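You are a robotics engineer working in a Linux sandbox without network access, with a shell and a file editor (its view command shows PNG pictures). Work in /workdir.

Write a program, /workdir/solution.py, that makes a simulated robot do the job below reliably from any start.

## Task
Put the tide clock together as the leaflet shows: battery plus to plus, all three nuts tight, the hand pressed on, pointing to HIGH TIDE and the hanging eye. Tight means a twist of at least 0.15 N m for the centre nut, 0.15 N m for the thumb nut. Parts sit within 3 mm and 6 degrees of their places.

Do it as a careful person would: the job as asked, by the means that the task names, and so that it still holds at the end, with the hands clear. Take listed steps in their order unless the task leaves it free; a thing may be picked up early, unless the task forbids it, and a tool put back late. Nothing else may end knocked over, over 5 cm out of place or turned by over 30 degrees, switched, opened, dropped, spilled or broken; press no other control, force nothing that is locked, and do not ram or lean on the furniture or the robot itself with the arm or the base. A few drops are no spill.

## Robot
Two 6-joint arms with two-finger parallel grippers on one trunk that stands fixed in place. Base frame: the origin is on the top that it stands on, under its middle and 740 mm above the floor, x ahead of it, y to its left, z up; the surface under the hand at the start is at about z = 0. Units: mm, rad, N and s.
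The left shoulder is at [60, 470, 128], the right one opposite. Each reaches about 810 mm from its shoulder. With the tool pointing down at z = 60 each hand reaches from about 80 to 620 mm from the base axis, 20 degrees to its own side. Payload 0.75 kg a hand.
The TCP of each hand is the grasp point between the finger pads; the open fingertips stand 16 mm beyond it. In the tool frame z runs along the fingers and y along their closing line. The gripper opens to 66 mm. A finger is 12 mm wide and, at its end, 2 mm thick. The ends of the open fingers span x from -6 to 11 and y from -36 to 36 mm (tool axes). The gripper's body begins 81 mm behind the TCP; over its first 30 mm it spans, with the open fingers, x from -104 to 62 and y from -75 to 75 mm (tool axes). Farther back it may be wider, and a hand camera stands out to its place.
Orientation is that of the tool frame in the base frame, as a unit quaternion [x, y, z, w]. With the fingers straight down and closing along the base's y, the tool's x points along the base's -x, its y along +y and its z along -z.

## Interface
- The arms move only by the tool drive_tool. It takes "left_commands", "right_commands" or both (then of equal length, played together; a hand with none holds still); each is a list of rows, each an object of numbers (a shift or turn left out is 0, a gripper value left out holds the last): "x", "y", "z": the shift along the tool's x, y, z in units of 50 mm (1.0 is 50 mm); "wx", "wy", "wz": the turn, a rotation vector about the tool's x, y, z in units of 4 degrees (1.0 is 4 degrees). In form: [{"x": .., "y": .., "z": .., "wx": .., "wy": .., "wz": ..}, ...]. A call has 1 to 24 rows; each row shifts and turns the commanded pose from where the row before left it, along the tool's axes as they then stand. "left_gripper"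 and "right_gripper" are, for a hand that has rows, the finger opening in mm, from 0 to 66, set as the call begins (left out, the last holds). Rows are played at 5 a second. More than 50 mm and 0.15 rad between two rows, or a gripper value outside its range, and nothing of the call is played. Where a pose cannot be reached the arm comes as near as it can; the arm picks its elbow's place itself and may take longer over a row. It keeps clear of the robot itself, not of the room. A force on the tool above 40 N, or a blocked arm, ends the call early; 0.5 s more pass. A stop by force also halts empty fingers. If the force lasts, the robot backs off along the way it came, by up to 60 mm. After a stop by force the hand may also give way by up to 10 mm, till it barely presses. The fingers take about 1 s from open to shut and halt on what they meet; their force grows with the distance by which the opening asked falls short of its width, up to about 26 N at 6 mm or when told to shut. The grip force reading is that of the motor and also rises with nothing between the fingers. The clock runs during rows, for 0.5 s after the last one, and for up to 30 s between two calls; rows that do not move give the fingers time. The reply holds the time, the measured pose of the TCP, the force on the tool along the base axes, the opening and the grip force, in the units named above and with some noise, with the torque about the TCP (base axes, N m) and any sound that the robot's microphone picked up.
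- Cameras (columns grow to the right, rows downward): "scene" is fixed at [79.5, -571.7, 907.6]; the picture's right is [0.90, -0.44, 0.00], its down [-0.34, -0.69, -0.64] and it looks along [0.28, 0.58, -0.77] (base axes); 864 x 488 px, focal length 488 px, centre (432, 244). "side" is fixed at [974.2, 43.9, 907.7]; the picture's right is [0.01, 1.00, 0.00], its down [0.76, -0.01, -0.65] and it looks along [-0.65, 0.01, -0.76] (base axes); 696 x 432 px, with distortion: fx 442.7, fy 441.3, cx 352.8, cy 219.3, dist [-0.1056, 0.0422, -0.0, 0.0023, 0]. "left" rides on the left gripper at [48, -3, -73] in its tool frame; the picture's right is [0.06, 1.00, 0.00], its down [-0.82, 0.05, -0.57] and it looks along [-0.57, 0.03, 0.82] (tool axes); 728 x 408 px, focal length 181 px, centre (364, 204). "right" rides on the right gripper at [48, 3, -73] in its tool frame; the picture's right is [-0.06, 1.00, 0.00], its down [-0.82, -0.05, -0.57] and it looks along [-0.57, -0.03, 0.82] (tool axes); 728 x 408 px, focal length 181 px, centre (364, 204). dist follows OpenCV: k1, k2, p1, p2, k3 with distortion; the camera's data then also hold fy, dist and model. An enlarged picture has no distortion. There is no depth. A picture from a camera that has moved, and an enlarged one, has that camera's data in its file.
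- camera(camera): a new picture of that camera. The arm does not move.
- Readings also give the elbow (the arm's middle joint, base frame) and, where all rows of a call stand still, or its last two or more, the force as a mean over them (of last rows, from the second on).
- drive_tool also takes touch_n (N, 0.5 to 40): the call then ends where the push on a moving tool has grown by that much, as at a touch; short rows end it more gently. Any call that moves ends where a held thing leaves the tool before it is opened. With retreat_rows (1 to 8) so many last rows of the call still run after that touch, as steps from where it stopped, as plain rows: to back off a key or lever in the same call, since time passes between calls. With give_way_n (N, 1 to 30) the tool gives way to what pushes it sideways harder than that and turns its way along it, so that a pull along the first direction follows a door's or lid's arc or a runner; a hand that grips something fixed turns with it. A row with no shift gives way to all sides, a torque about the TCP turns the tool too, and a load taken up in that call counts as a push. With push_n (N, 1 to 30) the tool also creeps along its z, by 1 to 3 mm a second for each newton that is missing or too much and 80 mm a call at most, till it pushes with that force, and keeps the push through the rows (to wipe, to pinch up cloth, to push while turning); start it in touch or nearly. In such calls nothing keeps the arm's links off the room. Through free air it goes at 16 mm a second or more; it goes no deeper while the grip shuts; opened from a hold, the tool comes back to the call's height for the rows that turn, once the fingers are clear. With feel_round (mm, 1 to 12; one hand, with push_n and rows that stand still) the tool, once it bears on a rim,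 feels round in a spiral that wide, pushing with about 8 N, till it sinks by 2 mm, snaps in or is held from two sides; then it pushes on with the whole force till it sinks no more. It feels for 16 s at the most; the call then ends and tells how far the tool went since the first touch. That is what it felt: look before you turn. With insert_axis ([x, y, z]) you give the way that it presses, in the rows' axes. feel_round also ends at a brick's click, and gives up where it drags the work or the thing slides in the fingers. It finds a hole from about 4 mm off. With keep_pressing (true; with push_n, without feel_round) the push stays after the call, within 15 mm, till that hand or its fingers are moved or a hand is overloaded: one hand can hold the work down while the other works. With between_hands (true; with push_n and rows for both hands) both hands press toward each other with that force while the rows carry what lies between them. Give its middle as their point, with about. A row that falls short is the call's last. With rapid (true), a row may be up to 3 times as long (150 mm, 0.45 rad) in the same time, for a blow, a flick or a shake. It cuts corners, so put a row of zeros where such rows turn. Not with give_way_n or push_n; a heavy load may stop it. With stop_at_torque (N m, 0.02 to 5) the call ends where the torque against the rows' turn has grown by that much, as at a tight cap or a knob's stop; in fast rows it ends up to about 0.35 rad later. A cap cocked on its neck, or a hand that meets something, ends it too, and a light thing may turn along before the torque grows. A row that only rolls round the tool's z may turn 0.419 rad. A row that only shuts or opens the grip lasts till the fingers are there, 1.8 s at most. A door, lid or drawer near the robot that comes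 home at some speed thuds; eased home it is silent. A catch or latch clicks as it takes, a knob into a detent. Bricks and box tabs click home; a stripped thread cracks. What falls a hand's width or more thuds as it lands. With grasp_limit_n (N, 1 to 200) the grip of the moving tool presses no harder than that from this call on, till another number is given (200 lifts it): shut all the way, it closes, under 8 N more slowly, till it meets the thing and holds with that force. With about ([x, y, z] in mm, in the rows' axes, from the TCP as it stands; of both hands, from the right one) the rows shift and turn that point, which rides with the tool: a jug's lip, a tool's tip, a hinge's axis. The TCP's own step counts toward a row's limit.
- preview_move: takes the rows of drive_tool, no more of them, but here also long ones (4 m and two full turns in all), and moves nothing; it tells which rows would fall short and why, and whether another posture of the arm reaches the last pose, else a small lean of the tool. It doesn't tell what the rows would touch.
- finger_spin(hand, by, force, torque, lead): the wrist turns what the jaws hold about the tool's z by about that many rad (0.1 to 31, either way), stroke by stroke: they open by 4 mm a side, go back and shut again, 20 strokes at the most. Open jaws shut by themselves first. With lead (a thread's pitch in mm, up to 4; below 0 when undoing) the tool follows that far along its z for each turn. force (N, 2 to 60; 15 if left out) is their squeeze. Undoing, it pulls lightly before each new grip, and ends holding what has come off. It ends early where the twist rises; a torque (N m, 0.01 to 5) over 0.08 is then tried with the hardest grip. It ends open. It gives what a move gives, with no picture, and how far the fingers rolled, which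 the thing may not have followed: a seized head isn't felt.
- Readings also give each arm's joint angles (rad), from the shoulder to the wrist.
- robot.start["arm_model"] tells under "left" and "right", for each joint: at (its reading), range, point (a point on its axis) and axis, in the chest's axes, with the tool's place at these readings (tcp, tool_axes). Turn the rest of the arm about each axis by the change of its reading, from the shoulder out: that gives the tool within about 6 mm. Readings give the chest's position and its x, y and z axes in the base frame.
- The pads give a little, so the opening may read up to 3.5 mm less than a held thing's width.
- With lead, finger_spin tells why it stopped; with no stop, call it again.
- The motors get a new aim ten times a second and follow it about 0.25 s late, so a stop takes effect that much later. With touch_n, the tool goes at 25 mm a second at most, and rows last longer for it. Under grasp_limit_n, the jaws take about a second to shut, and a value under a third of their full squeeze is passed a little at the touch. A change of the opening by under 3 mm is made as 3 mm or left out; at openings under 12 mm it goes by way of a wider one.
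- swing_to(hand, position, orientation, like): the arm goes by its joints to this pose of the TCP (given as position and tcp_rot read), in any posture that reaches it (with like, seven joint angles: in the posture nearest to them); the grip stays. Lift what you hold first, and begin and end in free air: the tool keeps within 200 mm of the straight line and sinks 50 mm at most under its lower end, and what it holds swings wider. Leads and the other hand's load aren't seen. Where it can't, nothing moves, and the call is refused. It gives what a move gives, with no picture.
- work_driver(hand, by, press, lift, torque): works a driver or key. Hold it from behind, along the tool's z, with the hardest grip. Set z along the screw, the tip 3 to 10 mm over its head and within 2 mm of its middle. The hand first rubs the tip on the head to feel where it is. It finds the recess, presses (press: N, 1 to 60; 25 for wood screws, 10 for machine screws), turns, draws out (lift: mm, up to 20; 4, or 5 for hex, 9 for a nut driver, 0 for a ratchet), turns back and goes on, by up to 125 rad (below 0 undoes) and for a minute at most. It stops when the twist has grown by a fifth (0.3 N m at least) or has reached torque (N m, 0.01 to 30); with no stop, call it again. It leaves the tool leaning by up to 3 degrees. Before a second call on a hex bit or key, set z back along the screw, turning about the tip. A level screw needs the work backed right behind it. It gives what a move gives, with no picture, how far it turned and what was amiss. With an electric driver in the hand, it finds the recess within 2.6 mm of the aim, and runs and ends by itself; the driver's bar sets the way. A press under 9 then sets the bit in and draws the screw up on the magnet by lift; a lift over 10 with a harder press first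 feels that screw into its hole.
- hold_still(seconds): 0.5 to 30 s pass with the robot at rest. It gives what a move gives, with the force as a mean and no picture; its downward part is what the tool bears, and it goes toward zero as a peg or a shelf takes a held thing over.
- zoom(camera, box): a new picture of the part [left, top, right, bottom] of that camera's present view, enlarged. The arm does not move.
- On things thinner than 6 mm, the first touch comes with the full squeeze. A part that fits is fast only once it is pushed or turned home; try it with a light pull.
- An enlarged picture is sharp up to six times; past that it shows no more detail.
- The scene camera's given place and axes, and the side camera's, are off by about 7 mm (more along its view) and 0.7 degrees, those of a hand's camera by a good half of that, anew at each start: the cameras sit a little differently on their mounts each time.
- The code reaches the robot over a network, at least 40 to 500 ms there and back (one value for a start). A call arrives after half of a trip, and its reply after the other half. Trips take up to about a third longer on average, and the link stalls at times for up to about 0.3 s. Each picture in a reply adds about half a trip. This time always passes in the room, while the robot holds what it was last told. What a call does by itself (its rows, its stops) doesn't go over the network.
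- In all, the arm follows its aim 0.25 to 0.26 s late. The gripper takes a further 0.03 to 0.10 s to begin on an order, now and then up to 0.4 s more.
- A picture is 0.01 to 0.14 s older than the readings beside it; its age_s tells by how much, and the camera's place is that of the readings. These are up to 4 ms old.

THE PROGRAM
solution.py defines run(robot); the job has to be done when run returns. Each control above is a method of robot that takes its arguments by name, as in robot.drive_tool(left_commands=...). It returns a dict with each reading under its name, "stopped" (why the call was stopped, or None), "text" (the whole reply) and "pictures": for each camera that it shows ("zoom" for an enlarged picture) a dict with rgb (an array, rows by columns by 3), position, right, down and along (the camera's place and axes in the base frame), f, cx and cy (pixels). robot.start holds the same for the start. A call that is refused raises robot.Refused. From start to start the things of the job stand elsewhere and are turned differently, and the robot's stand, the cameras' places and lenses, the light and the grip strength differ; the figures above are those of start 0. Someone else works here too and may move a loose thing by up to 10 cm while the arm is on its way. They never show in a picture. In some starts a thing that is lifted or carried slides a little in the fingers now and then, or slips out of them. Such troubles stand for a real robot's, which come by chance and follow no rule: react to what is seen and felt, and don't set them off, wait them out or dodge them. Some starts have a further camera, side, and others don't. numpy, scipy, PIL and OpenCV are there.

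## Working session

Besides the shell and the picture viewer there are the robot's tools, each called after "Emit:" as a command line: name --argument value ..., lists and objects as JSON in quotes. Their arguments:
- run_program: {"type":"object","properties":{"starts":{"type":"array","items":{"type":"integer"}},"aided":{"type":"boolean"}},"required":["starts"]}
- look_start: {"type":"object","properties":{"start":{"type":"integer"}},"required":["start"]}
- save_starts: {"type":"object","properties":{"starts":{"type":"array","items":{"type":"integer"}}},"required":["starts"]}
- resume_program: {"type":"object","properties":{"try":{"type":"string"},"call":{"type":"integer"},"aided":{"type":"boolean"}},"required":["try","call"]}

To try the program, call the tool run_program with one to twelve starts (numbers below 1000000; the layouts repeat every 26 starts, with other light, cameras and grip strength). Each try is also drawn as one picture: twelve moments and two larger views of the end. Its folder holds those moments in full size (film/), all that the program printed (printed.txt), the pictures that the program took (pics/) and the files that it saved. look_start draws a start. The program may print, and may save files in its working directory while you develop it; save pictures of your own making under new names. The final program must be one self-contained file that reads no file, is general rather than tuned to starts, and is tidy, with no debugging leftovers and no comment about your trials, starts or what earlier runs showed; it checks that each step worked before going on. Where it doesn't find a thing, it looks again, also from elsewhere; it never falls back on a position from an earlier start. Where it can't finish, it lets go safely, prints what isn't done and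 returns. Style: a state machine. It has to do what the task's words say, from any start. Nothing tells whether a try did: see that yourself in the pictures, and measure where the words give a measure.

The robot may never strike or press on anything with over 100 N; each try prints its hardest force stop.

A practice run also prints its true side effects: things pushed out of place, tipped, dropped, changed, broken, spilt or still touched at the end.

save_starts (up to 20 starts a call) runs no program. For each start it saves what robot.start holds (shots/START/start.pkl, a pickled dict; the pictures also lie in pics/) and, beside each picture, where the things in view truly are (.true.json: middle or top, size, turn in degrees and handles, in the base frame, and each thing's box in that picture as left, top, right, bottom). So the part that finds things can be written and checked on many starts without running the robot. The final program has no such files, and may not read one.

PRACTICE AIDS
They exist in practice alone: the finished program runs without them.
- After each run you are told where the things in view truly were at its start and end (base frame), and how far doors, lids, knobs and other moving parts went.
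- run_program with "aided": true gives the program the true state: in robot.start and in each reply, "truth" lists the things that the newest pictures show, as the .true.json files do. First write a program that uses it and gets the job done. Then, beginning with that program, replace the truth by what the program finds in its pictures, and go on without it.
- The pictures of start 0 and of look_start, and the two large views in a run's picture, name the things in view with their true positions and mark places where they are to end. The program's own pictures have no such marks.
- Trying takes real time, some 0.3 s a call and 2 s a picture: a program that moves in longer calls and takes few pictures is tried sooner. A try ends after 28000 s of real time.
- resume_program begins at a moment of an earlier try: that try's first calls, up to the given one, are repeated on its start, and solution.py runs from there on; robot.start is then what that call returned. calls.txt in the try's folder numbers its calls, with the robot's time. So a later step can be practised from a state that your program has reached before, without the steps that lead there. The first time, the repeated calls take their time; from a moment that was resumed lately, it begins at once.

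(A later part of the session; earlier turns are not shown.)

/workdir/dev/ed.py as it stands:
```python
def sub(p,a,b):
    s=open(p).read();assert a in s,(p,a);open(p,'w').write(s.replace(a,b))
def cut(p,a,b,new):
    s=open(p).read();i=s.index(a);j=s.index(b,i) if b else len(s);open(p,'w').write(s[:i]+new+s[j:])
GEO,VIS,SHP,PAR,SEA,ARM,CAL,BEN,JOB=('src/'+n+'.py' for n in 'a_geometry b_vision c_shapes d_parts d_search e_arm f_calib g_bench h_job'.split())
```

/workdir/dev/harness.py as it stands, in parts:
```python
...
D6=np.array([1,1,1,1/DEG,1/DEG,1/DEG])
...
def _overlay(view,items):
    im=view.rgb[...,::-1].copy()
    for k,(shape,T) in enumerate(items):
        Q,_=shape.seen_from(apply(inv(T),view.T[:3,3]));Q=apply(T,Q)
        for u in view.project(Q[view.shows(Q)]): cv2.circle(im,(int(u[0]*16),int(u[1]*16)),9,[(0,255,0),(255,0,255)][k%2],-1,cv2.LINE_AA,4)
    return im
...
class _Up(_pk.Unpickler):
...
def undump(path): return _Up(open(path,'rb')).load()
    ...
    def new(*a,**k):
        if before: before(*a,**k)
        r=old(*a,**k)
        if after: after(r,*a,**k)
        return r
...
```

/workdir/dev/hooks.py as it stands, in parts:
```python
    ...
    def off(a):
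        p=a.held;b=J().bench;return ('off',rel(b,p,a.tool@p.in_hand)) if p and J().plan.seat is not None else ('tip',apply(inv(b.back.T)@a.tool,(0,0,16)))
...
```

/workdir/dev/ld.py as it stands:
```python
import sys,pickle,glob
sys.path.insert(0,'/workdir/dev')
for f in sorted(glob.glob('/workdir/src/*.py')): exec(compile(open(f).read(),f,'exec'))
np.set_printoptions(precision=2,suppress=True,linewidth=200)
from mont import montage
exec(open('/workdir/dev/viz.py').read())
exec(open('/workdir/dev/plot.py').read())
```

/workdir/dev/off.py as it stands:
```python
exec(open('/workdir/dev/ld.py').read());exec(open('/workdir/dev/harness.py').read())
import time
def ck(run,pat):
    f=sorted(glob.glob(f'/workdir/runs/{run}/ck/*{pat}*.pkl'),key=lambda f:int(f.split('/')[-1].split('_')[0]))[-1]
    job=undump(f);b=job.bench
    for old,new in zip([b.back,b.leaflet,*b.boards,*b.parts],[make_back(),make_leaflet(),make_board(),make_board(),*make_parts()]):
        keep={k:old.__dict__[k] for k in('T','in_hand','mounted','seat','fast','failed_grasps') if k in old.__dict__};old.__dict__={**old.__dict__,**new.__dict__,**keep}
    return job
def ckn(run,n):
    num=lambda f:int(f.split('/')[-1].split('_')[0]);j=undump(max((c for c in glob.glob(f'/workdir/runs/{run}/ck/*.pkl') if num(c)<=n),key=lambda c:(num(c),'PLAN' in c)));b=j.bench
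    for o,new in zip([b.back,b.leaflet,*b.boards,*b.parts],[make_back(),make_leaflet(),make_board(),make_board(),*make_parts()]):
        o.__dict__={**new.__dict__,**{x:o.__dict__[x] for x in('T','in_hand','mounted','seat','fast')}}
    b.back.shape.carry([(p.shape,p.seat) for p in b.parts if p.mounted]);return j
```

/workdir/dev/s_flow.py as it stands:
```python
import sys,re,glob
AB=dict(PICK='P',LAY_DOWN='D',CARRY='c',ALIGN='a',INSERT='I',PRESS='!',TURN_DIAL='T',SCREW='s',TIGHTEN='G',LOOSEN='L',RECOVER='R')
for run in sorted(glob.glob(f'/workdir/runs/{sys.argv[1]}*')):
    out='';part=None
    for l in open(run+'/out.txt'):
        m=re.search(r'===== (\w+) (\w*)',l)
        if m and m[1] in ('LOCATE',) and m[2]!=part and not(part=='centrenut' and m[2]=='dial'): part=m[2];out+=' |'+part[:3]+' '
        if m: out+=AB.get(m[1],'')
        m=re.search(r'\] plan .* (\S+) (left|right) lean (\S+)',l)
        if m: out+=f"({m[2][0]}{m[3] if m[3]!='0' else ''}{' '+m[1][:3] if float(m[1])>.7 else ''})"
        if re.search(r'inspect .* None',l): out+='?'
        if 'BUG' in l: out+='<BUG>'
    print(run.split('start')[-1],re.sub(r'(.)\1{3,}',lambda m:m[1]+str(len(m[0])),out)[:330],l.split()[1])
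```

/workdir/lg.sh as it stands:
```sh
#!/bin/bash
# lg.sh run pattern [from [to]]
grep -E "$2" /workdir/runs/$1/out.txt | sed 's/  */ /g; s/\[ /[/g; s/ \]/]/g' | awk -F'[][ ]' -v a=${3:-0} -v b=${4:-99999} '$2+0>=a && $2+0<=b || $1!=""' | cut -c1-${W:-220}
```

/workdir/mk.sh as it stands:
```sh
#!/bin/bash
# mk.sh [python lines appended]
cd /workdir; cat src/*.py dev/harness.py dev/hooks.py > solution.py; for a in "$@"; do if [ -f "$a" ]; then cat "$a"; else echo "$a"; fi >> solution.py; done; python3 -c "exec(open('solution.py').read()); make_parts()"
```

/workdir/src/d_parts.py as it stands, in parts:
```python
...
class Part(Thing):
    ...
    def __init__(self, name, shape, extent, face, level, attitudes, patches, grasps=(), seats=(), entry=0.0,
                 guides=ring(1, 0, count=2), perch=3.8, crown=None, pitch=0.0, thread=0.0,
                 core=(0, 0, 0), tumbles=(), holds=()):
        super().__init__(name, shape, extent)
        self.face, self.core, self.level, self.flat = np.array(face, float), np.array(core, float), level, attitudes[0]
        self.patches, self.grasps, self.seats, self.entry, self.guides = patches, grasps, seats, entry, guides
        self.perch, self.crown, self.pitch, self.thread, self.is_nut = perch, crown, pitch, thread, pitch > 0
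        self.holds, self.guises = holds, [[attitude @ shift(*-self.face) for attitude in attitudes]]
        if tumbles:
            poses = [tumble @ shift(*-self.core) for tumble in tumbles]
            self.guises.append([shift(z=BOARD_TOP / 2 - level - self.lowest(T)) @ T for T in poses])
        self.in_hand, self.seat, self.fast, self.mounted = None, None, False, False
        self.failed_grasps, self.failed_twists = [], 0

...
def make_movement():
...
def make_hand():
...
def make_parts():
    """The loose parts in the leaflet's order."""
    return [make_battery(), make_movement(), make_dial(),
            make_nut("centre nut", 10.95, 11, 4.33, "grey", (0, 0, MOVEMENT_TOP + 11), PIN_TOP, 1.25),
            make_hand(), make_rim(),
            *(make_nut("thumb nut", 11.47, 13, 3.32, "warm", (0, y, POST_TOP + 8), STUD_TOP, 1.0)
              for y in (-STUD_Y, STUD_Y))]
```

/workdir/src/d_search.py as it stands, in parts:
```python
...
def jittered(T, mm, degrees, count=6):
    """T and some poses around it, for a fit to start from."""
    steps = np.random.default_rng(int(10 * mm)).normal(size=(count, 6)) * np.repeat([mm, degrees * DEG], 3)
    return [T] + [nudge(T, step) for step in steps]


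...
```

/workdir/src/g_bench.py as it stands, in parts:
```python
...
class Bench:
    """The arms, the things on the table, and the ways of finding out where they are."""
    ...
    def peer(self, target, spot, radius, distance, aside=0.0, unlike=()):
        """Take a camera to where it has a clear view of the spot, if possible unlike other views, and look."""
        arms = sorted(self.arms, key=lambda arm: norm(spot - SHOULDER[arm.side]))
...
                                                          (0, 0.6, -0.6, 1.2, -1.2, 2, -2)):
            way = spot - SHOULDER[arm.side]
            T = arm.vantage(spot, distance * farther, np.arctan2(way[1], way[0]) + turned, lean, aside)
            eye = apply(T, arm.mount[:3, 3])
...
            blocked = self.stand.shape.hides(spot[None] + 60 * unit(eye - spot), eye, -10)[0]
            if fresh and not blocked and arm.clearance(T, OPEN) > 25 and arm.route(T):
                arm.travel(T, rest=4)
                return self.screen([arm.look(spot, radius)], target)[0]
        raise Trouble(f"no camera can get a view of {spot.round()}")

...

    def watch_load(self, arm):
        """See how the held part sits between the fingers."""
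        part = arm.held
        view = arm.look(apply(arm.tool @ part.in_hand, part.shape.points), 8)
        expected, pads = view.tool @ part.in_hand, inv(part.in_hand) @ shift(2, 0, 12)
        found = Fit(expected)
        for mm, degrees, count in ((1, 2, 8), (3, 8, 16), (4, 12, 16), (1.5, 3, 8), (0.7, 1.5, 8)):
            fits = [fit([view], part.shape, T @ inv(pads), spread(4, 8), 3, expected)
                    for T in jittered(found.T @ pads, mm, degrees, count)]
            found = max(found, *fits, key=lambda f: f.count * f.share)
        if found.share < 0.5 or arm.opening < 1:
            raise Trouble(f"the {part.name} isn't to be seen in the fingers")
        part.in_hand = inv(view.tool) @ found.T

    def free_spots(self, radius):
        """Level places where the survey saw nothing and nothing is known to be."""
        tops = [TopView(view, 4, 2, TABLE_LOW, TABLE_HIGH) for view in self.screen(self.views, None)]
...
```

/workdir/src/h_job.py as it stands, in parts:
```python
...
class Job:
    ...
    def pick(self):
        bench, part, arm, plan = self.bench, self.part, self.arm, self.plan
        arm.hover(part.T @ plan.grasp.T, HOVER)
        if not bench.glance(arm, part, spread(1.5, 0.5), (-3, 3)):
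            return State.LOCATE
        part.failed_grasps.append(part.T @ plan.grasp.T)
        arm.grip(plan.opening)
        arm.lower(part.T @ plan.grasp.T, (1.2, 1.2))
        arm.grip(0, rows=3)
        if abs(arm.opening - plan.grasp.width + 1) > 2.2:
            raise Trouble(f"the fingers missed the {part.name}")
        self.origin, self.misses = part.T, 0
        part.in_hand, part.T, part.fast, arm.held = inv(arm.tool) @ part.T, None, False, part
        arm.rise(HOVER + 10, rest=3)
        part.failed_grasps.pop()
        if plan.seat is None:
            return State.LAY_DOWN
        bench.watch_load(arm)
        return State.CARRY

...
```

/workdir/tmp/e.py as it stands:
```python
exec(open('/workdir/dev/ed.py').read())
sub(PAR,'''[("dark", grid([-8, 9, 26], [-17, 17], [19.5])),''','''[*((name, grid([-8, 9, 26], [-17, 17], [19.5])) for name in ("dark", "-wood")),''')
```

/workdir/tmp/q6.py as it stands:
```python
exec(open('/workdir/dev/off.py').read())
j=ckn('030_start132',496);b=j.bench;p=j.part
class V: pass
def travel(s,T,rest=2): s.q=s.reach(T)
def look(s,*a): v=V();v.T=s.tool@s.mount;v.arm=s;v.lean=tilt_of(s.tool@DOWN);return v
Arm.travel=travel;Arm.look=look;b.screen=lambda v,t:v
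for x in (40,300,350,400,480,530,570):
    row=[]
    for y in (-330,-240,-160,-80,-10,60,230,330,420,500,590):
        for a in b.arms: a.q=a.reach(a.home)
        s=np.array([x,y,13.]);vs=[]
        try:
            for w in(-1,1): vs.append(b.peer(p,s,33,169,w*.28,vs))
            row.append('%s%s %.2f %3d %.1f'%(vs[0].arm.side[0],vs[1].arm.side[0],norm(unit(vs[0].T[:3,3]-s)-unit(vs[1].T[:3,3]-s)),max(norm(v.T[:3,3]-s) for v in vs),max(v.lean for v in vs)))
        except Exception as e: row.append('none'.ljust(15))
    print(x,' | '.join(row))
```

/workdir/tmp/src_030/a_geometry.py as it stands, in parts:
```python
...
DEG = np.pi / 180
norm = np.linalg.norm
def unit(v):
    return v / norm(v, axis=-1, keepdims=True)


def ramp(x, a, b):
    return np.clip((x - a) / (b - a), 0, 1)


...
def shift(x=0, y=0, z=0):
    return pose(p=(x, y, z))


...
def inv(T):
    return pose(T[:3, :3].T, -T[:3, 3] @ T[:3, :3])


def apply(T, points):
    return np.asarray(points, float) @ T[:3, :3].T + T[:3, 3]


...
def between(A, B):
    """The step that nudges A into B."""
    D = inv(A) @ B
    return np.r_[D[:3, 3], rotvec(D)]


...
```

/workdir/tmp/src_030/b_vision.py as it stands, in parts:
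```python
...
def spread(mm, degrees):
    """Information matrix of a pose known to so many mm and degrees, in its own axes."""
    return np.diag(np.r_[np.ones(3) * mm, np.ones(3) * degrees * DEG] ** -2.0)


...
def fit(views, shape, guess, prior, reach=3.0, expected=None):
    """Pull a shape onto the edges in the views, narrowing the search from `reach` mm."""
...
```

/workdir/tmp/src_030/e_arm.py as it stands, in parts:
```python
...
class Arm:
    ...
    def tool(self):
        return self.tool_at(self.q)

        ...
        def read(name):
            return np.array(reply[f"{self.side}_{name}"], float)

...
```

```bash
cd /workdir && cat > tmp/e1.py <<'EOF'
exec(open('dev/ed.py').read())
sub(BEN,'''        for parallax, lean, farther, arm, turned in product((0.38, 0), (0, 0.25, 0.5), (1, 1.35, 1.8), arms,
                                                            (0, 0.6, -0.6, 1.2, -1.2, 2, -2)):
''','''        for others, lean, farther, arm, turned in product((unlike, ()), (0, 0.25, 0.5), (1, 1.35, 1.8), arms,
                                                          (0, 0.6, -0.6, 1.2, -1.2, 2, -2)):
''')
sub(BEN,'''            fresh = all(norm(unit(eye - spot) - unit(view.T[:3, 3] - spot)) >= parallax for view in unlike)
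''','''            fresh = all(v.arm is arm and norm(unit(eye - spot) - unit(v.T[:3, 3] - spot)) > 0.33 for v in others)
''')
EOF
python3 tmp/e1.py && ./mk.sh && sed -i 's/for x in (40,130,250,400,480,530,570)/for x in (40,300,350,400,480,530,570)/' tmp/q6.py && python3 tmp/q6.py; python3 dev/s_flow.py 030 | cut -c1-260
```

```text
40 rr 0.53 228 0.0 | rr 0.53 169 0.0 | rr 0.43 169 0.0 | rr 0.43 228 0.0 | rr 0.53 304 0.5 | ll 0.49 304 0.3 | ll 0.53 169 0.0 | ll 0.65 228 0.0 | ll 0.93 228 0.5 | none            | ll 0.40 228 0.0
300 rr 0.53 169 0.0 | rr 0.53 169 0.0 | rr 0.53 169 0.0 | rr 0.53 169 0.0 | rr 0.67 169 0.0 | ll 0.63 169 0.0 | ll 0.53 169 0.0 | ll 0.53 169 0.0 | ll 0.53 169 0.0 | ll 0.53 169 0.0 | ll 0.53 169 0.0
350 rr 0.53 169 0.0 | rr 0.53 169 0.0 | rr 0.53 169 0.0 | rr 0.53 169 0.0 | rr 0.43 169 0.0 | ll 0.63 169 0.0 | ll 0.63 169 0.0 | ll 0.53 168 0.0 | ll 0.53 169 0.0 | ll 0.53 169 0.0 | ll 0.53 169 0.0
400 rr 0.53 169 0.0 | rr 0.53 169 0.0 | rr 0.53 169 0.0 | rr 0.63 169 0.0 | rr 0.39 169 0.3 | ll 0.38 169 0.0 | ll 0.53 169 0.0 | ll 0.53 169 0.0 | ll 0.53 169 0.0 | ll 0.53 168 0.0 | ll 0.53 169 0.0
480 rr 0.53 169 0.0 | rr 0.38 169 0.0 | rr 0.39 169 0.3 | rr 0.43 169 0.0 | rr 0.35 169 0.3 | ll 0.43 169 0.0 | ll 0.43 169 0.0 | ll 0.43 169 0.0 | ll 0.38 169 0.0 | ll 0.53 169 0.0 | ll 0.53 168 0.0
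530 rr 0.53 169 0.0 | rr 0.43 169 0.0 | rr 0.39 228 0.2 | rr 0.53 304 0.3 | ll 0.05 304 0.3 | ll 0.35 304 0.3 | ll 0.43 228 0.0 | ll 0.43 228 0.0 | ll 0.63 169 0.0 | ll 0.53 169 0.0 | ll 0.53 169 0.0
570 rr 0.53 169 0.0 | rr 0.43 169 0.0 | rr 0.42 228 0.3 | rr 0.54 304 0.5 | rr 0.53 304 0.5 | ll 0.58 304 0.5 | ll 0.43 228 0.0 | ll 0.43 228 0.0 | ll 0.63 169 0.0 | ll 0.53 169 0.0 | ll 0.53 169 0.0
130  |bat (l)PcaI |mov (l)PcR(l)PcaI |dia (l)PcaI |cen (r)PD(l)PcaR??s7GsG |han (l)PcR(l)PcaI |rim (r20 2.9)PcaI |thu (r)PD(l)PcR(l)PcaIs7GsG(r)PD(l)PcR(l)PcaIs7G 1786]
131  |bat (l)PcaI |mov (l)PcR(l 0.9)PcaI |dia (l)PcaRT |cen (r-10 1.7)PD(l)PcaIs6TsGsG |han (l 0.7)PcR(l)PcaI |rim (r)PcaI |thu (r)PcaIs6GsGsG(r)PD(l)PcaIs6GsG 2398]
132  |bat (l)PcRR(l)PcaI |mov (l)PcaI |dia (l)PcR(l)PR(l)PcaI |cen (l)PcaIs9GsG |han (l)PcaI |rim (r-10 2.0)PcaI |thu RR(r-10 1.7)PD(l)PcaIs6GsG(r-20 2.6)PD(l 0.9)PcR(r 19.)PD(r 3.6)PD(l)PcaIs6GsG 2067]
133  |bat (l 0.8)PcR(l13 1.9)PDR(l)PcaI |mov (l)PcaI |dia (l)PcaI |cen (l)PcR(l)PcaIs6TssGsG |han (l)PcaI |rim (r32 4.0)PcaI |thu (r-20 3.6)PD(l 0.7)PcaIs6GsG(r10 2.8)PR(r 4.0)PD(r10 2.0)PD(l 0.7)PcR?(l 20.)PD(l 3.4)PD(l)PcaIs7G 2407]
134  |bat (l 0.9)PcR?(l-13 2.1)PD(l)PcaI |mov (l)PcaI |dia (l)PcR(l)PcaI |cen ?(l-32 3.6)PD(l)PcR(l)PcaIs6TssGsG |han (l)PcaI |rim (r 1.5)PcR(l)PcaI |thu (l-10 1.9)PD(l)PcaIs5GssG(r)PD(l)PcaIs6GsG 2190]
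135  |bat (l)PcaI |mov (l)P(l)PcaI |dia (l)PcaI |cen (r-10 2.5)PD(l)PcaIs6TssG |han (l)PcaIcaIcaIcaIcaI |rim (r 1.5)PcaI |thu (l10 1.7)PD(l)PcaIs6GsG(r)PD(l)PcaIs7GsG 1740]
136  |bat (l)PcaI |mov (l-32 4.2)PcaI |dia (l)PcaR |cen (l)PcaIs7GsG |han (l)PcR(l 5.1)PD(l)PcaI |rim (r10 2.1)PcaI |thu (l 1.6)PcaIs6GssG(r10 1.5)PD(l)PcaR(l)PcaIs6GsG 1853]
137  |bat (l)PcaI |mov (l)P?(l)PcaI |dia (l)PcR(l)PcaI |cen (l)PcaIs8GsG |han (l)PcR(l)PcaIcaI |rim (r 1.3)PcaI |thu (r)PD(l)PcaIs7GsG(r-32 3.9)PD(l)PcR(l)PcaIs8GsG 2036]
138  |bat (l)PcaI |mov (l)PcaI |dia (l)PcaI |cen (l)PcR(l)PcaIs7GsG |han (l 0.7)PcaI |rim (r 0.7)PcaI |thu (r)PD(l)PcaIs6GsG(r)PD(l)PcaIs6GsG 1841]
139  |bat (l)PcaI |mov (l)PcaI |dia (l)PcaI |cen (r)PD(l)PcaIs8G |han (l)PcR(l)PcaI |rim (r)PcaI |thu (r)PcaIs7GsG(r)PD(l)PcaIs6GsG 1794]
140  |bat (l)PcaR! |mov (l)PcaI |dia (l)PR(l)PcaI |cen (r)PR(r)PD(l)PcaIs7GsG |han (l-32 4.7)PcaI |rim (r20 2.2)PcaI |thu (r 0.9)PD(l)PcaIs6GsGsGsGsGsGsGsGRsG 2182]
141  |bat (l 0.9)PcaI |mov (l)PcaIcaRcaIcaIcaI |dia (l)PcaI |cen (l)PcR(l)PcaIs9G |han (l)PcR(l)PcaI |rim (r 1.4)PcaI |thu (r 1.0)PD(l)PcaR(r 33.)PD(r 20.)PD(l 5.4)PD(l)PcaIs7GsG(r)PD(l)PcaIs8GsG 2227]
```

```bash
cd /workdir && awk '/===== PLAN_PICK hand/,/===== LOCATE rim/' runs/030_start135/out.txt | grep -E 'INSERT|load|stage|inspect|<' | cut -c1-170 | head -60; echo; awk '/===== PLAN_PICK movement/,/===== LOCATE dial/' runs/030_start141/out.txt | grep -E 'INSERT|load|stage|inspect|<|TROUBLE|plan' | cut -c1-170 | head -60
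```

```text
[369 867] load hand 0.94 change [ 0.12 -0.31  0.26 -0.26 -0.87 -0.21] vs plan [-0.23 -0.19 -1.58 -0.23  0.86  0.31] w 13.0
[372 880] load hand 0.88 change [-0.2   0.   -0.32 -0.04  0.23 -0.02] vs plan [-0.35 -0.2  -1.27 -0.26  0.64  0.34] w 13.0
[377 890] load hand 0.88 change [ 0.09  0.    0.13  0.01 -0.07 -0.02] vs plan [-0.28 -0.21 -1.4  -0.26  0.7   0.36] w 13.0
[378 890] ===== INSERT hand cpu 206
[378 890]   stage0 off [ 0.39 -0.02  9.43  0.01  0.01 -0.06] [ 0.8 -0.9  1.6]
[379 893]   stage sink off [ 0.32 -0.13  6.64 -0.01 -0.09 -0.05] [ 0.2 -0.1 12.7]
[380 893] load hand 0.88 change [-0.   -0.01  0.   -0.09  0.05  0.03] vs plan [-0.27 -0.22 -1.4  -0.35  0.66  0.33] w 13.0
[383 898] load hand 0.88 change [-0.12 -0.01 -0.16  0.08  0.16 -0.  ] vs plan [-0.33 -0.19 -1.25 -0.26  0.5   0.33] w 13.0
[388 908] load hand 0.88 change [ 0.13  0.02  0.19  0.06 -0.16 -0.02] vs plan [-0.26 -0.19 -1.43 -0.2   0.66  0.35] w 13.0
[389 908] ===== INSERT hand cpu 209
[389 908]   stage0 off [ 0.18 -0.45 11.28  0.04 -0.05  0.05] [ 0.4 -0.4  0.6]
[390 911]   stage sink off [ 0.23 -0.58  7.01 -0.07 -0.16  0.07] [ 0.1 -0.3 10.9]
[391 911] load hand 0.86 change [-0.    0.01 -0.   -0.06  0.02 -0.02] vs plan [-0.26 -0.22 -1.43 -0.27  0.64  0.38] w 13.0
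[394 916] load hand 0.88 change [-0.11 -0.01 -0.16  0.06  0.13  0.03] vs plan [-0.32 -0.18 -1.28 -0.2   0.51  0.35] w 13.0
[399 926] load hand 0.9 change [ 0.14  0.01  0.21 -0.3  -0.15 -0.03] vs plan [-0.23 -0.29 -1.48 -0.51  0.66  0.39] w 13.0
[400 926] ===== INSERT hand cpu 213
[400 926]   stage0 off [ 0.66  0.42 10.72 -0.24  0.1   0.23] [ 1.7 -1.1  1.7]
[401 929]   stage sink off [ 0.89  0.58  6.74 -0.35  0.06  0.16] [-0.6  0.  10. ]
[402 929] load hand 0.9 change [-0.01 -0.   -0.02  0.29  0.03  0.03] vs plan [-0.23 -0.19 -1.46 -0.22  0.63  0.36] w 13.0
[405 934] load hand 0.88 change [-0.14 -0.   -0.21  0.06  0.18 -0.01] vs plan [-0.32 -0.17 -1.25 -0.15  0.45  0.37] w 13.0
[411 948] load hand 0.88 change [ 0.16 -0.    0.25 -0.17 -0.21 -0.  ] vs plan [-0.23 -0.22 -1.49 -0.33  0.65  0.37] w 13.0
[412 948] ===== INSERT hand cpu 216
[412 948]   stage0 off [-0.44  0.62 10.65 -0.03 -0.34  0.03] [ 0.2 -0.1  1.8]
[413 950]   stage sink off [-0.33  0.08  5.97 -0.15 -0.29 -0.04] [ 2.  -0.9 10.4]
[414 950] load hand 0.9 change [ 0.01  0.01  0.01  0.1   0.02 -0.01] vs plan [-0.21 -0.2  -1.5  -0.23  0.64  0.38] w 13.0
[417 956] load hand 0.87 change [-0.03 -0.01 -0.05  0.04  0.06  0.  ] vs plan [-0.23 -0.18 -1.46 -0.19  0.58  0.38] w 13.0
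[422 966] load hand 0.9 change [ 0.06  0.    0.08 -0.07 -0.08 -0.02] vs plan [-0.19 -0.2  -1.54 -0.26  0.66  0.4 ] w 13.0
[423 966] ===== INSERT hand cpu 219
[423 966]   stage0 off [ 0.39  1.22  9.91 -0.1  -0.17 -0.21] [1.3 0.1 1.4]
[424 968]   stage sink off [-1.32  1.85  2.86  0.12  0.18 -0.08] [-0.6  1.3  1.6]
[425 970]   stage sink off [-0.89  1.42  1.88  0.02  0.17 -0.07] [-1.5  1.5  7.4]
[426 970] load hand 0.88 change [-0.1  -0.   -0.16  0.    0.09  0.  ] vs plan [-0.26 -0.2  -1.38 -0.26  0.57  0.4 ] w 13.0
[427 972]   stage bear off [-0.75  0.59  1.85 -0.13  0.14 -0.07] [ 0.  -0.8 12.2]
[428 974]    < drive_tool {'heard': 'snap'}
[428 974]   stage bear off [-0.54  0.69  0.95 -0.1   0.15 -0.06] [ 0.3 -0.8 18.1]
[436 987] inspect back [302.94  96.3    0.25  -0.93   0.  ] marks [0.87] [[304, 101, 35, -91]]
[440 996] inspect hand [302.6   96.74  61.83  -1.22   0.  ] marks [0.68] [[308, 101, 67, -91]] off [-0.34  0.44  0.58  0.    0.   -0.29] [[304, 101, 35, -91]]

[118 288] plan movement direct 0.34 left lean 0 60 [290.12  84.85  18.02  -4.13   0.  ]
[126 310] load movement 0.67 change [-0.85  0.29 -0.29 -0.42  0.27  0.04] vs plan [ 0.22 -0.19  0.92 -0.52 -0.26  0.01] w 42.8
[129 319] load movement 0.69 change [-0.01 -0.03  0.03 -0.06 -0.03  0.07] vs plan [ 0.2  -0.2   0.88 -0.58 -0.23 -0.06] w 42.8
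[136 337] load movement 0.72 change [ 0.13  0.01  0.01 -0.01 -0.26 -0.01] vs plan [ 0.22 -0.21  0.84 -0.58  0.02 -0.04] w 42.8
[137 337] ===== INSERT movement cpu 78
[137 337]   stage0 off [ 0.18  0.28  6.53 -0.05 -0.31  0.1 ] [0.5 0.6 2. ]
[138 340]   stage sink off [ 0.04  1.08  3.17  0.08 -0.22  0.03] [-0.3  2.6  2.4]
[139 341]   stage sink off [ 0.1   0.79  0.29  0.23 -0.19  0.04] [-0.8  1.5  6.9]
[140 341] load movement 0.66 change [-5.29  0.38  8.07  1.04 17.91 -0.19] vs plan [  2.42  -0.16  -3.84   0.46 -17.88   0.23] w 42.8
[145 354] inspect back [290.1   84.95  -0.28  -4.08   0.  ] marks [0.83] [[311, 93, 35, -93]]
[147 367] load movement 0.63 change [-1.04  0.54 -1.71  0.99  0.63 -0.01] vs plan [  1.15  -0.28  -2.38   1.44 -18.51   0.39] w 42.8
[152 381] TROUBLE the left hand met something
[157 391] inspect back [290.13  85.07  -0.23  -4.13   0.  ] marks [0.84] [[311, 93, 35, -93]]
[159 404] load movement 0.64 change [ 0.33 -0.51  0.17 -0.94 -0.19  0.06] vs plan [  1.44  -0.19  -2.48   0.51 -18.32   0.18] w 42.8
[165 418] load movement 0.67 change [ 0.27 -0.02  1.4  -0.01 -0.1   0.06] vs plan [  2.1   -0.17  -3.75   0.51 -18.22   0.11] w 42.8
[166 418] ===== INSERT movement cpu 101
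[166 418]   stage0 off [ 1.09  0.61  9.38  0.18 -0.32 -0.15] [-0.4 -1.3  9.4]
[167 422]   stage sink off [ 2.13  0.23  8.34 -0.13 -0.57 -0.29] [-0.1  0.4 14.7]
[168 422] load movement 0.67 change [ 0.54 -0.23 -0.89 -0.15 -0.31  0.05] vs plan [  2.22  -0.01  -2.82   0.37 -17.91   0.04] w 42.8
[173 434] inspect back [290.27  84.79  -0.15  -4.02   0.  ] marks [0.77] [[312, 93, 35, -93]]
[175 448] load movement 0.63 change [ 0.08  0.04 -0.13  0.1  -0.04 -0.03] vs plan [  2.24  -0.01  -2.68   0.46 -17.86   0.09] w 42.8
[183 467] load movement 0.72 change [ 0.16 -0.08 -0.21 -0.18 -0.15 -0.01] vs plan [  2.27  -0.    -2.48   0.29 -17.72   0.07] w 42.8
[184 467] ===== INSERT movement cpu 113
[184 467]   stage0 off [-0.48 -0.14  6.46  0.11 -0.12  0.11] [-1.1  0.1  7.3]
[185 470]   stage sink off [ 0.12 -0.34  5.6   0.01 -0.38 -0.12] [-0.8 -0.2 12.5]
[186 470] load movement 0.7 change [ 0.35 -0.32  2.1  -0.48 -0.17 -0.01] vs plan [  3.18   0.11  -4.41  -0.19 -17.54   0.  ] w 42.8
[191 483] inspect back [290.36  85.27   0.03  -4.01   0.  ] marks [0.82] [[312, 93, 35, -93]]
[193 496] load movement 0.67 change [ 0.03  0.27 -2.02  0.4   0.02 -0.  ] vs plan [  2.61   0.03  -2.47   0.21 -17.57   0.07] w 42.8
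[199 509] load movement 0.72 change [ 4.31  0.05 -3.37 -0.07 -9.38  0.02] vs plan [ 1.88 -0.06  0.    0.14 -8.19  0.05] w 42.8
[207 529] load movement 0.64 change [ 0.15  0.04 -0.09  0.07 -0.36 -0.01] vs plan [ 1.87 -0.06  0.05  0.21 -7.83  0.06] w 42.8
[208 529] ===== INSERT movement cpu 127
[208 529]   stage0 off [-0.66  0.57  9.02  0.22 -0.5  -0.07] [ 0.1 -0.6  1.5]
[209 533]   stage sink off [-0.94  0.88  3.74  0.26 -0.52 -0.  ] [ 0.7 -0.9  2.1]
[210 534]   stage sink off [ 0.12 -0.22  0.04 -0.06 -0.66 -0.11] [ 0.2 -0.7  9.8]
[211 534] load movement 0.72 change [ 0.16 -0.06  0.17 -0.08 -0.32  0.03] vs plan [ 1.91 -0.05 -0.16  0.13 -7.5   0.03] w 42.8
[219 549] inspect back [290.29  85.55   0.77  -4.04   0.  ] marks [0.77] [[312, 93, 35, -93]]
[223 559] inspect movement [289.88  85.04  18.39  -4.09   0.  ] marks [0.64] [[312, 92, 43, -93]] off [-0.37 -0.54 -0.38  0.    0.   -0.05] [[312, 93, 35, -93]]
```

```bash
cd /workdir && cat > tmp/q7.py <<'EOF'
exec(open('/workdir/dev/off.py').read())
run='runs/030_start141';p=make_movement();ims=[]
good=undump(run+'/d/136_load.pkl')[3]
for n in (140,147,165):
    V,name,ih0,ih=undump(run+f'/d/{n}_load.pkl');v=V[0];row=[]
    for I in (good,ih):
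        f=max((fit(V,p.shape,T,spread(2,2),3,v.tool@I) for T in jittered(v.tool@I,.7,1,8)),key=lambda f:f.count*f.share);print(n,f.count,round(f.share,2),round(f.count*f.share),between(v.tool@good,f.T)*D6)
        row.append(cv2.resize(_overlay(v,[(p.shape,f.T)]),(600,336)))
    ims.append(np.hstack(row))
cv2.imwrite('tmp/m.png',np.vstack(ims))
EOF
python3 tmp/q7.py; grep -n "def movement_shape" -A16 src/c_shapes.py
```

```text
140 145 0.61 89 [-0.06 -0.01  0.24 -0.05  0.23  0.02]
140 153 0.66 101 [-5.27  0.4   8.18  1.09 17.95 -0.19]
147 164 0.69 114 [-0.25  0.03 -0.43  0.02 -1.36 -0.02]
147 147 0.63 93 [-6.8   1.02  6.78  2.12 18.54 -0.35]
165 152 0.65 98 [-0.75 -0.19  0.2  -0.28  0.95  0.23]
165 125 0.66 83 [-6.18  0.33  7.96  0.99 19.4  -0.06]
52:def movement_shape():
53-    s = Shape(1.5)
54-    corners = [(-13, -22), (31, -22), (31, 22), (-13, 22)]
55-    s.prism(corners, 0, 19.5)
56-    for corner in corners:
57-        s.line((*corner, 0), (*corner, 19.5))
58-    s.spacing = 0.8
59-    for radius, z0, z1, ridge in ((3.76, 24.5, 38, 30), (2.78, 39.5, 43, 43), (1.6, 43, 49, 49)):
60-        s.flank(radius, z0, z1)
61-        s.cylinder(radius, 0, z1)
62-        s.circle(radius, ridge)
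63-    return s
64-
65-
66-def dial_shape():
67-    s = Shape(3)
68-    for radius in (49, 45.75, 32.2):
```

View /workdir/tmp/m.png

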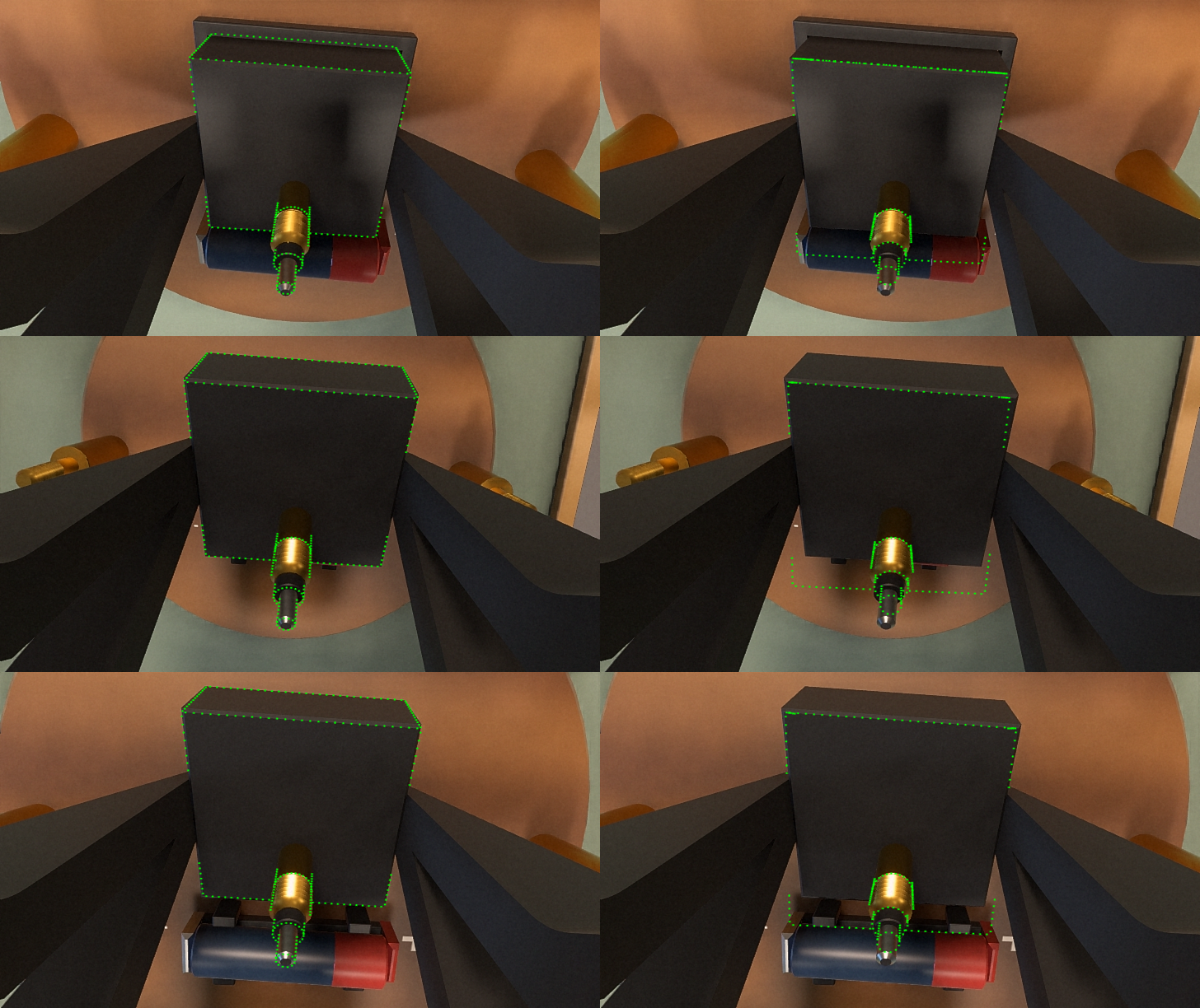

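```bash
cd /workdir && cat > tmp/e1.py <<'EOF'
exec(open('dev/ed.py').read())
cut(BEN,'    def watch_load(','        if found.share < 0.5 or arm.opening','''    def watch_load(self, arm):
        """See how the held part sits between the fingers: most likely as it did, or as it was taken."""
        def worth(f):
            jump = min(norm(between(T, f.T) / np.repeat([6, 12 * DEG], 3)) for T in (expected, taken))
            return f.count * f.share * (1 - 0.2 * ramp(jump, 0.3, 1))

        part = arm.held
        view = arm.look(apply(arm.tool @ part.in_hand, part.shape.points), 8)
        expected, taken = view.tool @ part.in_hand, view.tool @ part.as_taken
        pads = inv(part.in_hand) @ shift(2, 0, 12)
        found = max((fit([view], part.shape, T, spread(4, 8), 3, expected) for T in (expected, taken)), key=worth)
        for mm, degrees, count in ((1, 2, 8), (3, 8, 16), (4, 12, 16), (1.5, 3, 8), (0.7, 1.5, 8)):
            fits = [fit([view], part.shape, T @ inv(pads), spread(4, 8), 3, expected)
                    for T in jittered(found.T @ pads, mm, degrees, count)]
            found = max(found, *fits, key=worth)
''')
sub(PAR,'''        self.in_hand, self.seat, self.fast, self.mounted = None, None, False, False
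''','''        self.as_taken = self.in_hand = self.seat = None
        self.fast = self.mounted = False
''')
sub(JOB,'''        part.in_hand, part.T, part.fast, arm.held = inv(arm.tool) @ part.T, None, False, part
''','''        part.as_taken = part.in_hand = inv(arm.tool) @ part.T
        part.T, part.fast, arm.held = None, False, part
''')
EOF
python3 tmp/e1.py && sed -i "s/'failed_grasps')/'failed_grasps','as_taken','failed_twists')/" dev/harness.py dev/off.py && ./mk.sh && cat > dev/t_load2.py <<'EOF'
# replay logged in-hand looks: t_load2.py k N runs...
exec(open('/workdir/dev/off.py').read())
k,N=int(sys.argv[1]),int(sys.argv[2]);num=lambda f:int(f.split('/')[-1].split('_')[0]);new={p.name:p for p in make_parts()};todo=[]
import re
for run in sorted(r for p in sys.argv[3:] for r in glob.glob(f'/workdir/runs/{p}*')):
    first=None
    for l in open(run+'/out.txt'):
        if '===== PICK' in l: first=None
        m=re.match(r'\[(\d+) \d+\] load .* change \[(.*?)\] vs plan \[(.*?)\]',l)
        if m:
            first=first or int(m[1]);big=max(norm(np.array(m[i].split(),float)/[3,3,3,6,6,6]) for i in(2,3));todo.append((big,run,int(m[1]),first))
todo.sort(reverse=True);rest=todo[N:];np.random.default_rng(0).shuffle(rest);n=0
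class A: pass
for big,run,c,first in (todo[:N]+rest[:N])[k::2]:
    V,name,ih0,ih=undump(run+f'/d/{c}_load.pkl');p=new[name];p.as_taken=undump(run+f'/d/{first}_load.pkl')[2];p.in_hand=ih0
    a=A();a.held=p;a.tool=V[0].tool;a.opening=10;a.look=lambda *x:V[0];n+=1
    try: Bench.watch_load(None,a)
    except Trouble: print('LOST',run[14:],c,name);continue
    d=between(ih,p.in_hand)*D6;sc=lambda I:(lambda f:round(f.count*f.share))(fit(V,p.shape,V[0].tool@I,spread(.1,.1),.5))
    if norm(d/[1.2,1.2,2,3,3,3])>1: print(run[14:],c,name,'new-old',d.round(1),'old change',(between(ih0,ih)*D6).round(1),'score',sc(ih),'->',sc(p.in_hand),flush=True)
print(n,'tested')
EOF
(timeout 560 python3 dev/t_load2.py 0 120 026 027 029 030 > tmp/l0.txt & timeout 560 python3 dev/t_load2.py 1 120 026 027 029 030 > tmp/l1.txt; wait); cat tmp/l0.txt tmp/l1.txt | tr -s ' ' | sort | cut -c1-170
```

```text
026_start26 511 rim new-old [ 0. -0. 0. -0. -0. 3.4] old change [ 0.1 0.1 -0.2 0.1 -0.1 -0.1] score 102 -> 107
026_start26 521 rim new-old [-0. -0. -0. 0. 0. -5.4] old change [-0.1 -0.1 0.2 -0.2 0.1 -0.3] score 108 -> 119
026_start26 552 rim new-old [-0. 0. -0. 0. 0. 5.7] old change [ 1.3 3.6 -2.5 -0.2 -3.1 -4. ] score 121 -> 110
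027_start56 103 battery new-old [ 1.4 0. -1.2 -0. 0.5 -0.1] old change [ 0.1 -0. -0. -0.1 0.6 -0. ] score 73 -> 70
027_start56 352 hand new-old [0. 0.2 0.1 9.5 0.2 0. ] old change [ 0. -0.1 -0. -4.7 0.1 -0. ] score 141 -> 144
027_start56 93 battery new-old [ 1.2 0. -1.1 0. 0.2 0.2] old change [-2. -0. 1.2 -0. -2. -0.1] score 73 -> 74
027_start56 99 battery new-old [ 1.4 0. -1.2 0.1 0.6 0.8] old change [-0.1 0. 0.1 -0.1 -0.2 -0.7] score 67 -> 56
027_start61 418 hand new-old [-0.8 -0. 0.4 -4.7 -8.1 -0.5] old change [ 0.5 0.2 -1.1 3.6 8.9 4.7] score 148 -> 140
027_start61 444 hand new-old [-1.4 -0.1 5.7 -5.6 -0.2 -0.2] old change [ 1.1 0.8 -6.1 5.7 0.7 0.4] score 141 -> 134
027_start61 454 hand new-old [ 1.3 0.9 -6.1 6.9 -1. 0. ] old change [-1.3 -0.1 5.8 -6.8 1.1 -0.1] score 119 -> 115
027_start61 461 hand new-old [-0.7 -0.2 6.8 -2.5 0.1 -0.1] old change [ 1.4 0.9 -5.6 7.3 -1. -0. ] score 129 -> 115
027_start61 465 hand new-old [ 1.1 0.7 -6. 6.3 -1.9 0. ] old change [-1.3 -0.1 5.7 -5.3 0.9 -0.1] score 131 -> 120
027_start61 472 hand new-old [-0.2 -0.2 -0.3 -6.3 0.4 0. ] old change [ 0. 0.1 -0. 4.6 -0.4 0.1] score 111 -> 117
029_start104 499 rim new-old [ 0. -0. 0. -0. 0. -5.6] old change [ 2.8 4.2 -4.4 -0.7 -5.1 0. ] score 103 -> 134
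029_start109 484 hand new-old [ 0.5 0. 0.9 -3.3 -0.3 -0. ] old change [-0.3 -0.1 -0.5 0.1 0.3 -0.1] score 149 -> 167
029_start114 105 battery new-old [ 0.5 -0.1 0.2 0.2 -0.4 -3.4] old change [-0.4 0.4 0.8 -0.4 1.6 7. ] score 64 -> 91
029_start114 128 battery new-old [-0.1 -0. -0. -0. 0.1 10.8] old change [-0.2 0.2 0.6 -0.8 1.6 -5.8] score 93 -> 88
030_start131 188 dial new-old [ 0. 0. -0. -0. -0. 12.3] old change [ 0.2 0.1 -0.5 -0.2 0.3 -12.3] score 250 -> 240
030_start140 93 battery new-old [ 0. -0. 0. 0. -0.1 -13.3] old change [-0.4 -0.2 0.1 -0.3 1.6 6.5] score 53 -> 55
030_start141 140 movement new-old [ 6.5 -0.3 -4.9 -0.8 -15.8 0. ] old change [-5.3 0.4 8.1 1. 17.9 -0.2] score 97 -> 98
030_start141 147 movement new-old [ 8.2 -1. -4.1 -1.9 -17.6 0.3] old change [-1. 0.5 -1.7 1. 0.6 -0. ] score 93 -> 134
030_start141 159 movement new-old [ 7.4 -0.5 -3.5 -1.1 -16.2 0.1] old change [ 0.3 -0.5 0.2 -0.9 -0.2 0.1] score 94 -> 113
030_start141 165 movement new-old [ 6.9 -0.4 -5.2 -0.8 -15.1 0.1] old change [ 0.3 -0. 1.4 -0. -0.1 0.1] score 106 -> 133
030_start141 193 movement new-old [ 4.3 0.1 -3.5 -0. -9.5 0. ] old change [ 0. 0.3 -2. 0.4 0. -0. ] score 104 -> 131
030_start141 199 movement new-old [-3.7 -0.1 4. 0.1 9.4 0. ] old change [ 4.3 0. -3.4 -0.1 -9.4 0. ] score 124 -> 117
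120 tested
120 tested
```

```bash
cd /workdir && W=150 ./lg.sh 027_start61 'load|stage sink|plan|inspect hand|<' 400 500 | tr -s ' '; cat > tmp/q7.py <<'EOF'
exec(open('/workdir/dev/off.py').read())
run='runs/027_start61';p=make_hand();ims=[]
for n in (418,444,454):
    V,name,ih0,ih=undump(run+f'/d/{n}_load.pkl');v=V[0];row=[]
    for I in (ih0,ih):
        row.append(cv2.resize(_overlay(v,[(p.shape,v.tool@I)]),(600,336)))
    ims.append(np.hstack(row))
cv2.imwrite('tmp/m.png',np.vstack(ims))
EOF
python3 tmp/q7.py
```

```text
[404 990] load hand 0.95 change [-0.02 -0.6 1.01 -0.02 -0.29 0.64] vs plan [-0.3 0.02 -1.3 -0.1 0.24 -0.79] w 13.0
[407 1000] load hand 0.83 change [0.5 0.1 0.8 3.22 0.11 11.6] vs plan [0.4 1.34 -2.06 3.1 0.1 -12.4] w 12.9
[418 1031] load hand 0.81 change [0.49 0.16 -1.06 3.56 8.89 4.71] vs plan [3.95 1.56 -1.02 5.69 -9.03 -17.33] w 12.7
[421 1036] load hand 0.88 change [-1.02 -0.03 -0.13 -4.82 -7.84 -0.47] vs plan [0.09 1.13 -1.06 2.05 -0.54 -16.77] w 12.7
[428 1053] load hand 0.87 change [0.23 -0.03 0.42 0.15 -0.09 0.08] vs plan [0.31 1.17 -1.48 2.22 -0.48 -16.85] w 12.7
[430 1056] stage sink off [0.05 -0.53 6.55 -0.04 -0.39 0.02] [2.5 -2. 8.6]
[431 1056] load hand 0.86 change [-0.07 -0.01 -0.11 0.06 0.09 0.07] vs plan [0.28 1.2 -1.37 2.27 -0.58 -16.92] w 12.7
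[434 1062] load hand 0.85 change [-0.09 -0. -0.28 -1.78 -0.4 -0.04] vs plan [-0.1 0.71 -1.08 0.56 0.08 -16.88] w 12.7
[444 1089] load hand 0.77 change [1.05 0.75 -6.08 5.7 0.71 0.43] vs plan [1.46 1.32 5.07 6.11 -1.46 -17.31] w 12.7
[450 1103] load hand 0.72 change [0.05 0.29 -0.05 2.09 -0.8 3.93] vs plan [1.44 1.86 5.21 8.37 -0.78 -21.17] w 12.6
[454 1112] load hand 0.83 change [-1.29 -0.12 5.79 -6.76 1.11 -0.06] vs plan [0.06 1.09 -0.7 1.48 -0.62 -21.18] w 12.6
[456 1115] stage sink off [-1.94 1.23 11.02 -6.61 0.9 -0.04] [0.7 -1. 1.6]
[457 1116] stage sink off [-1.87 1.02 7.01 -6.73 0.81 -0.01] [0.6 0.4 8.9]
[458 1116] load hand 0.83 change [0.12 -0.09 0.23 -0.77 -0.11 0.08] vs plan [0.08 0.92 -0.93 0.73 -0.37 -21.26] w 12.6
[461 1122] load hand 0.74 change [1.45 0.93 -5.59 7.32 -0.97 -0.03] vs plan [1.61 1.77 4.87 8.15 -0.77 -21.18] w 12.6
[465 1130] load hand 0.85 change [-1.35 -0.09 5.67 -5.25 0.94 -0.06] vs plan [0.28 1.43 -0.91 2.78 -0.73 -21.18] w 12.6
[468 1135] load hand 0.89 change [0.15 -0.06 0.25 -0.22 0.04 0.05] vs plan [0.43 1.38 -1.16 2.56 -0.72 -21.24] w 12.6
[470 1138] stage sink off [0.39 -0.59 5.95 -0.54 0.1 -0.07] [0.4 0.1 5.]
[471 1140] stage sink off [0.55 -0.7 1.74 -0.68 0.01 -0.04] [1.3 -2.1 9.7]
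[472 1140] load hand 0.79 change [0.03 0.11 -0.01 4.57 -0.43 0.08] vs plan [0.82 2.69 -1.02 7.16 -1.15 -21.27] w 12.6
[474 1144] < drive_tool {'heard': 'snap'}
[486 1172] inspect hand [292.9 36.27 62.01 -1.89 0.] marks [0.69] [[317, 39, 67, -91]] off [-0.09 0.05 1.09 0. 0. 0.21] [[313, 39, 35, -92]]
[491 1188] plan rim direct 0.38 right lean 0 19.5 [292.99 36.21 17.92 -2.09 0.]
[499 1206] load rim 0.89 change [-0.7 -1.18 -0.86 -0.28 -0.21 1.89] vs plan [-1.39 0.19 -1.36 0.54 0.01 -2.] w 3.5
```

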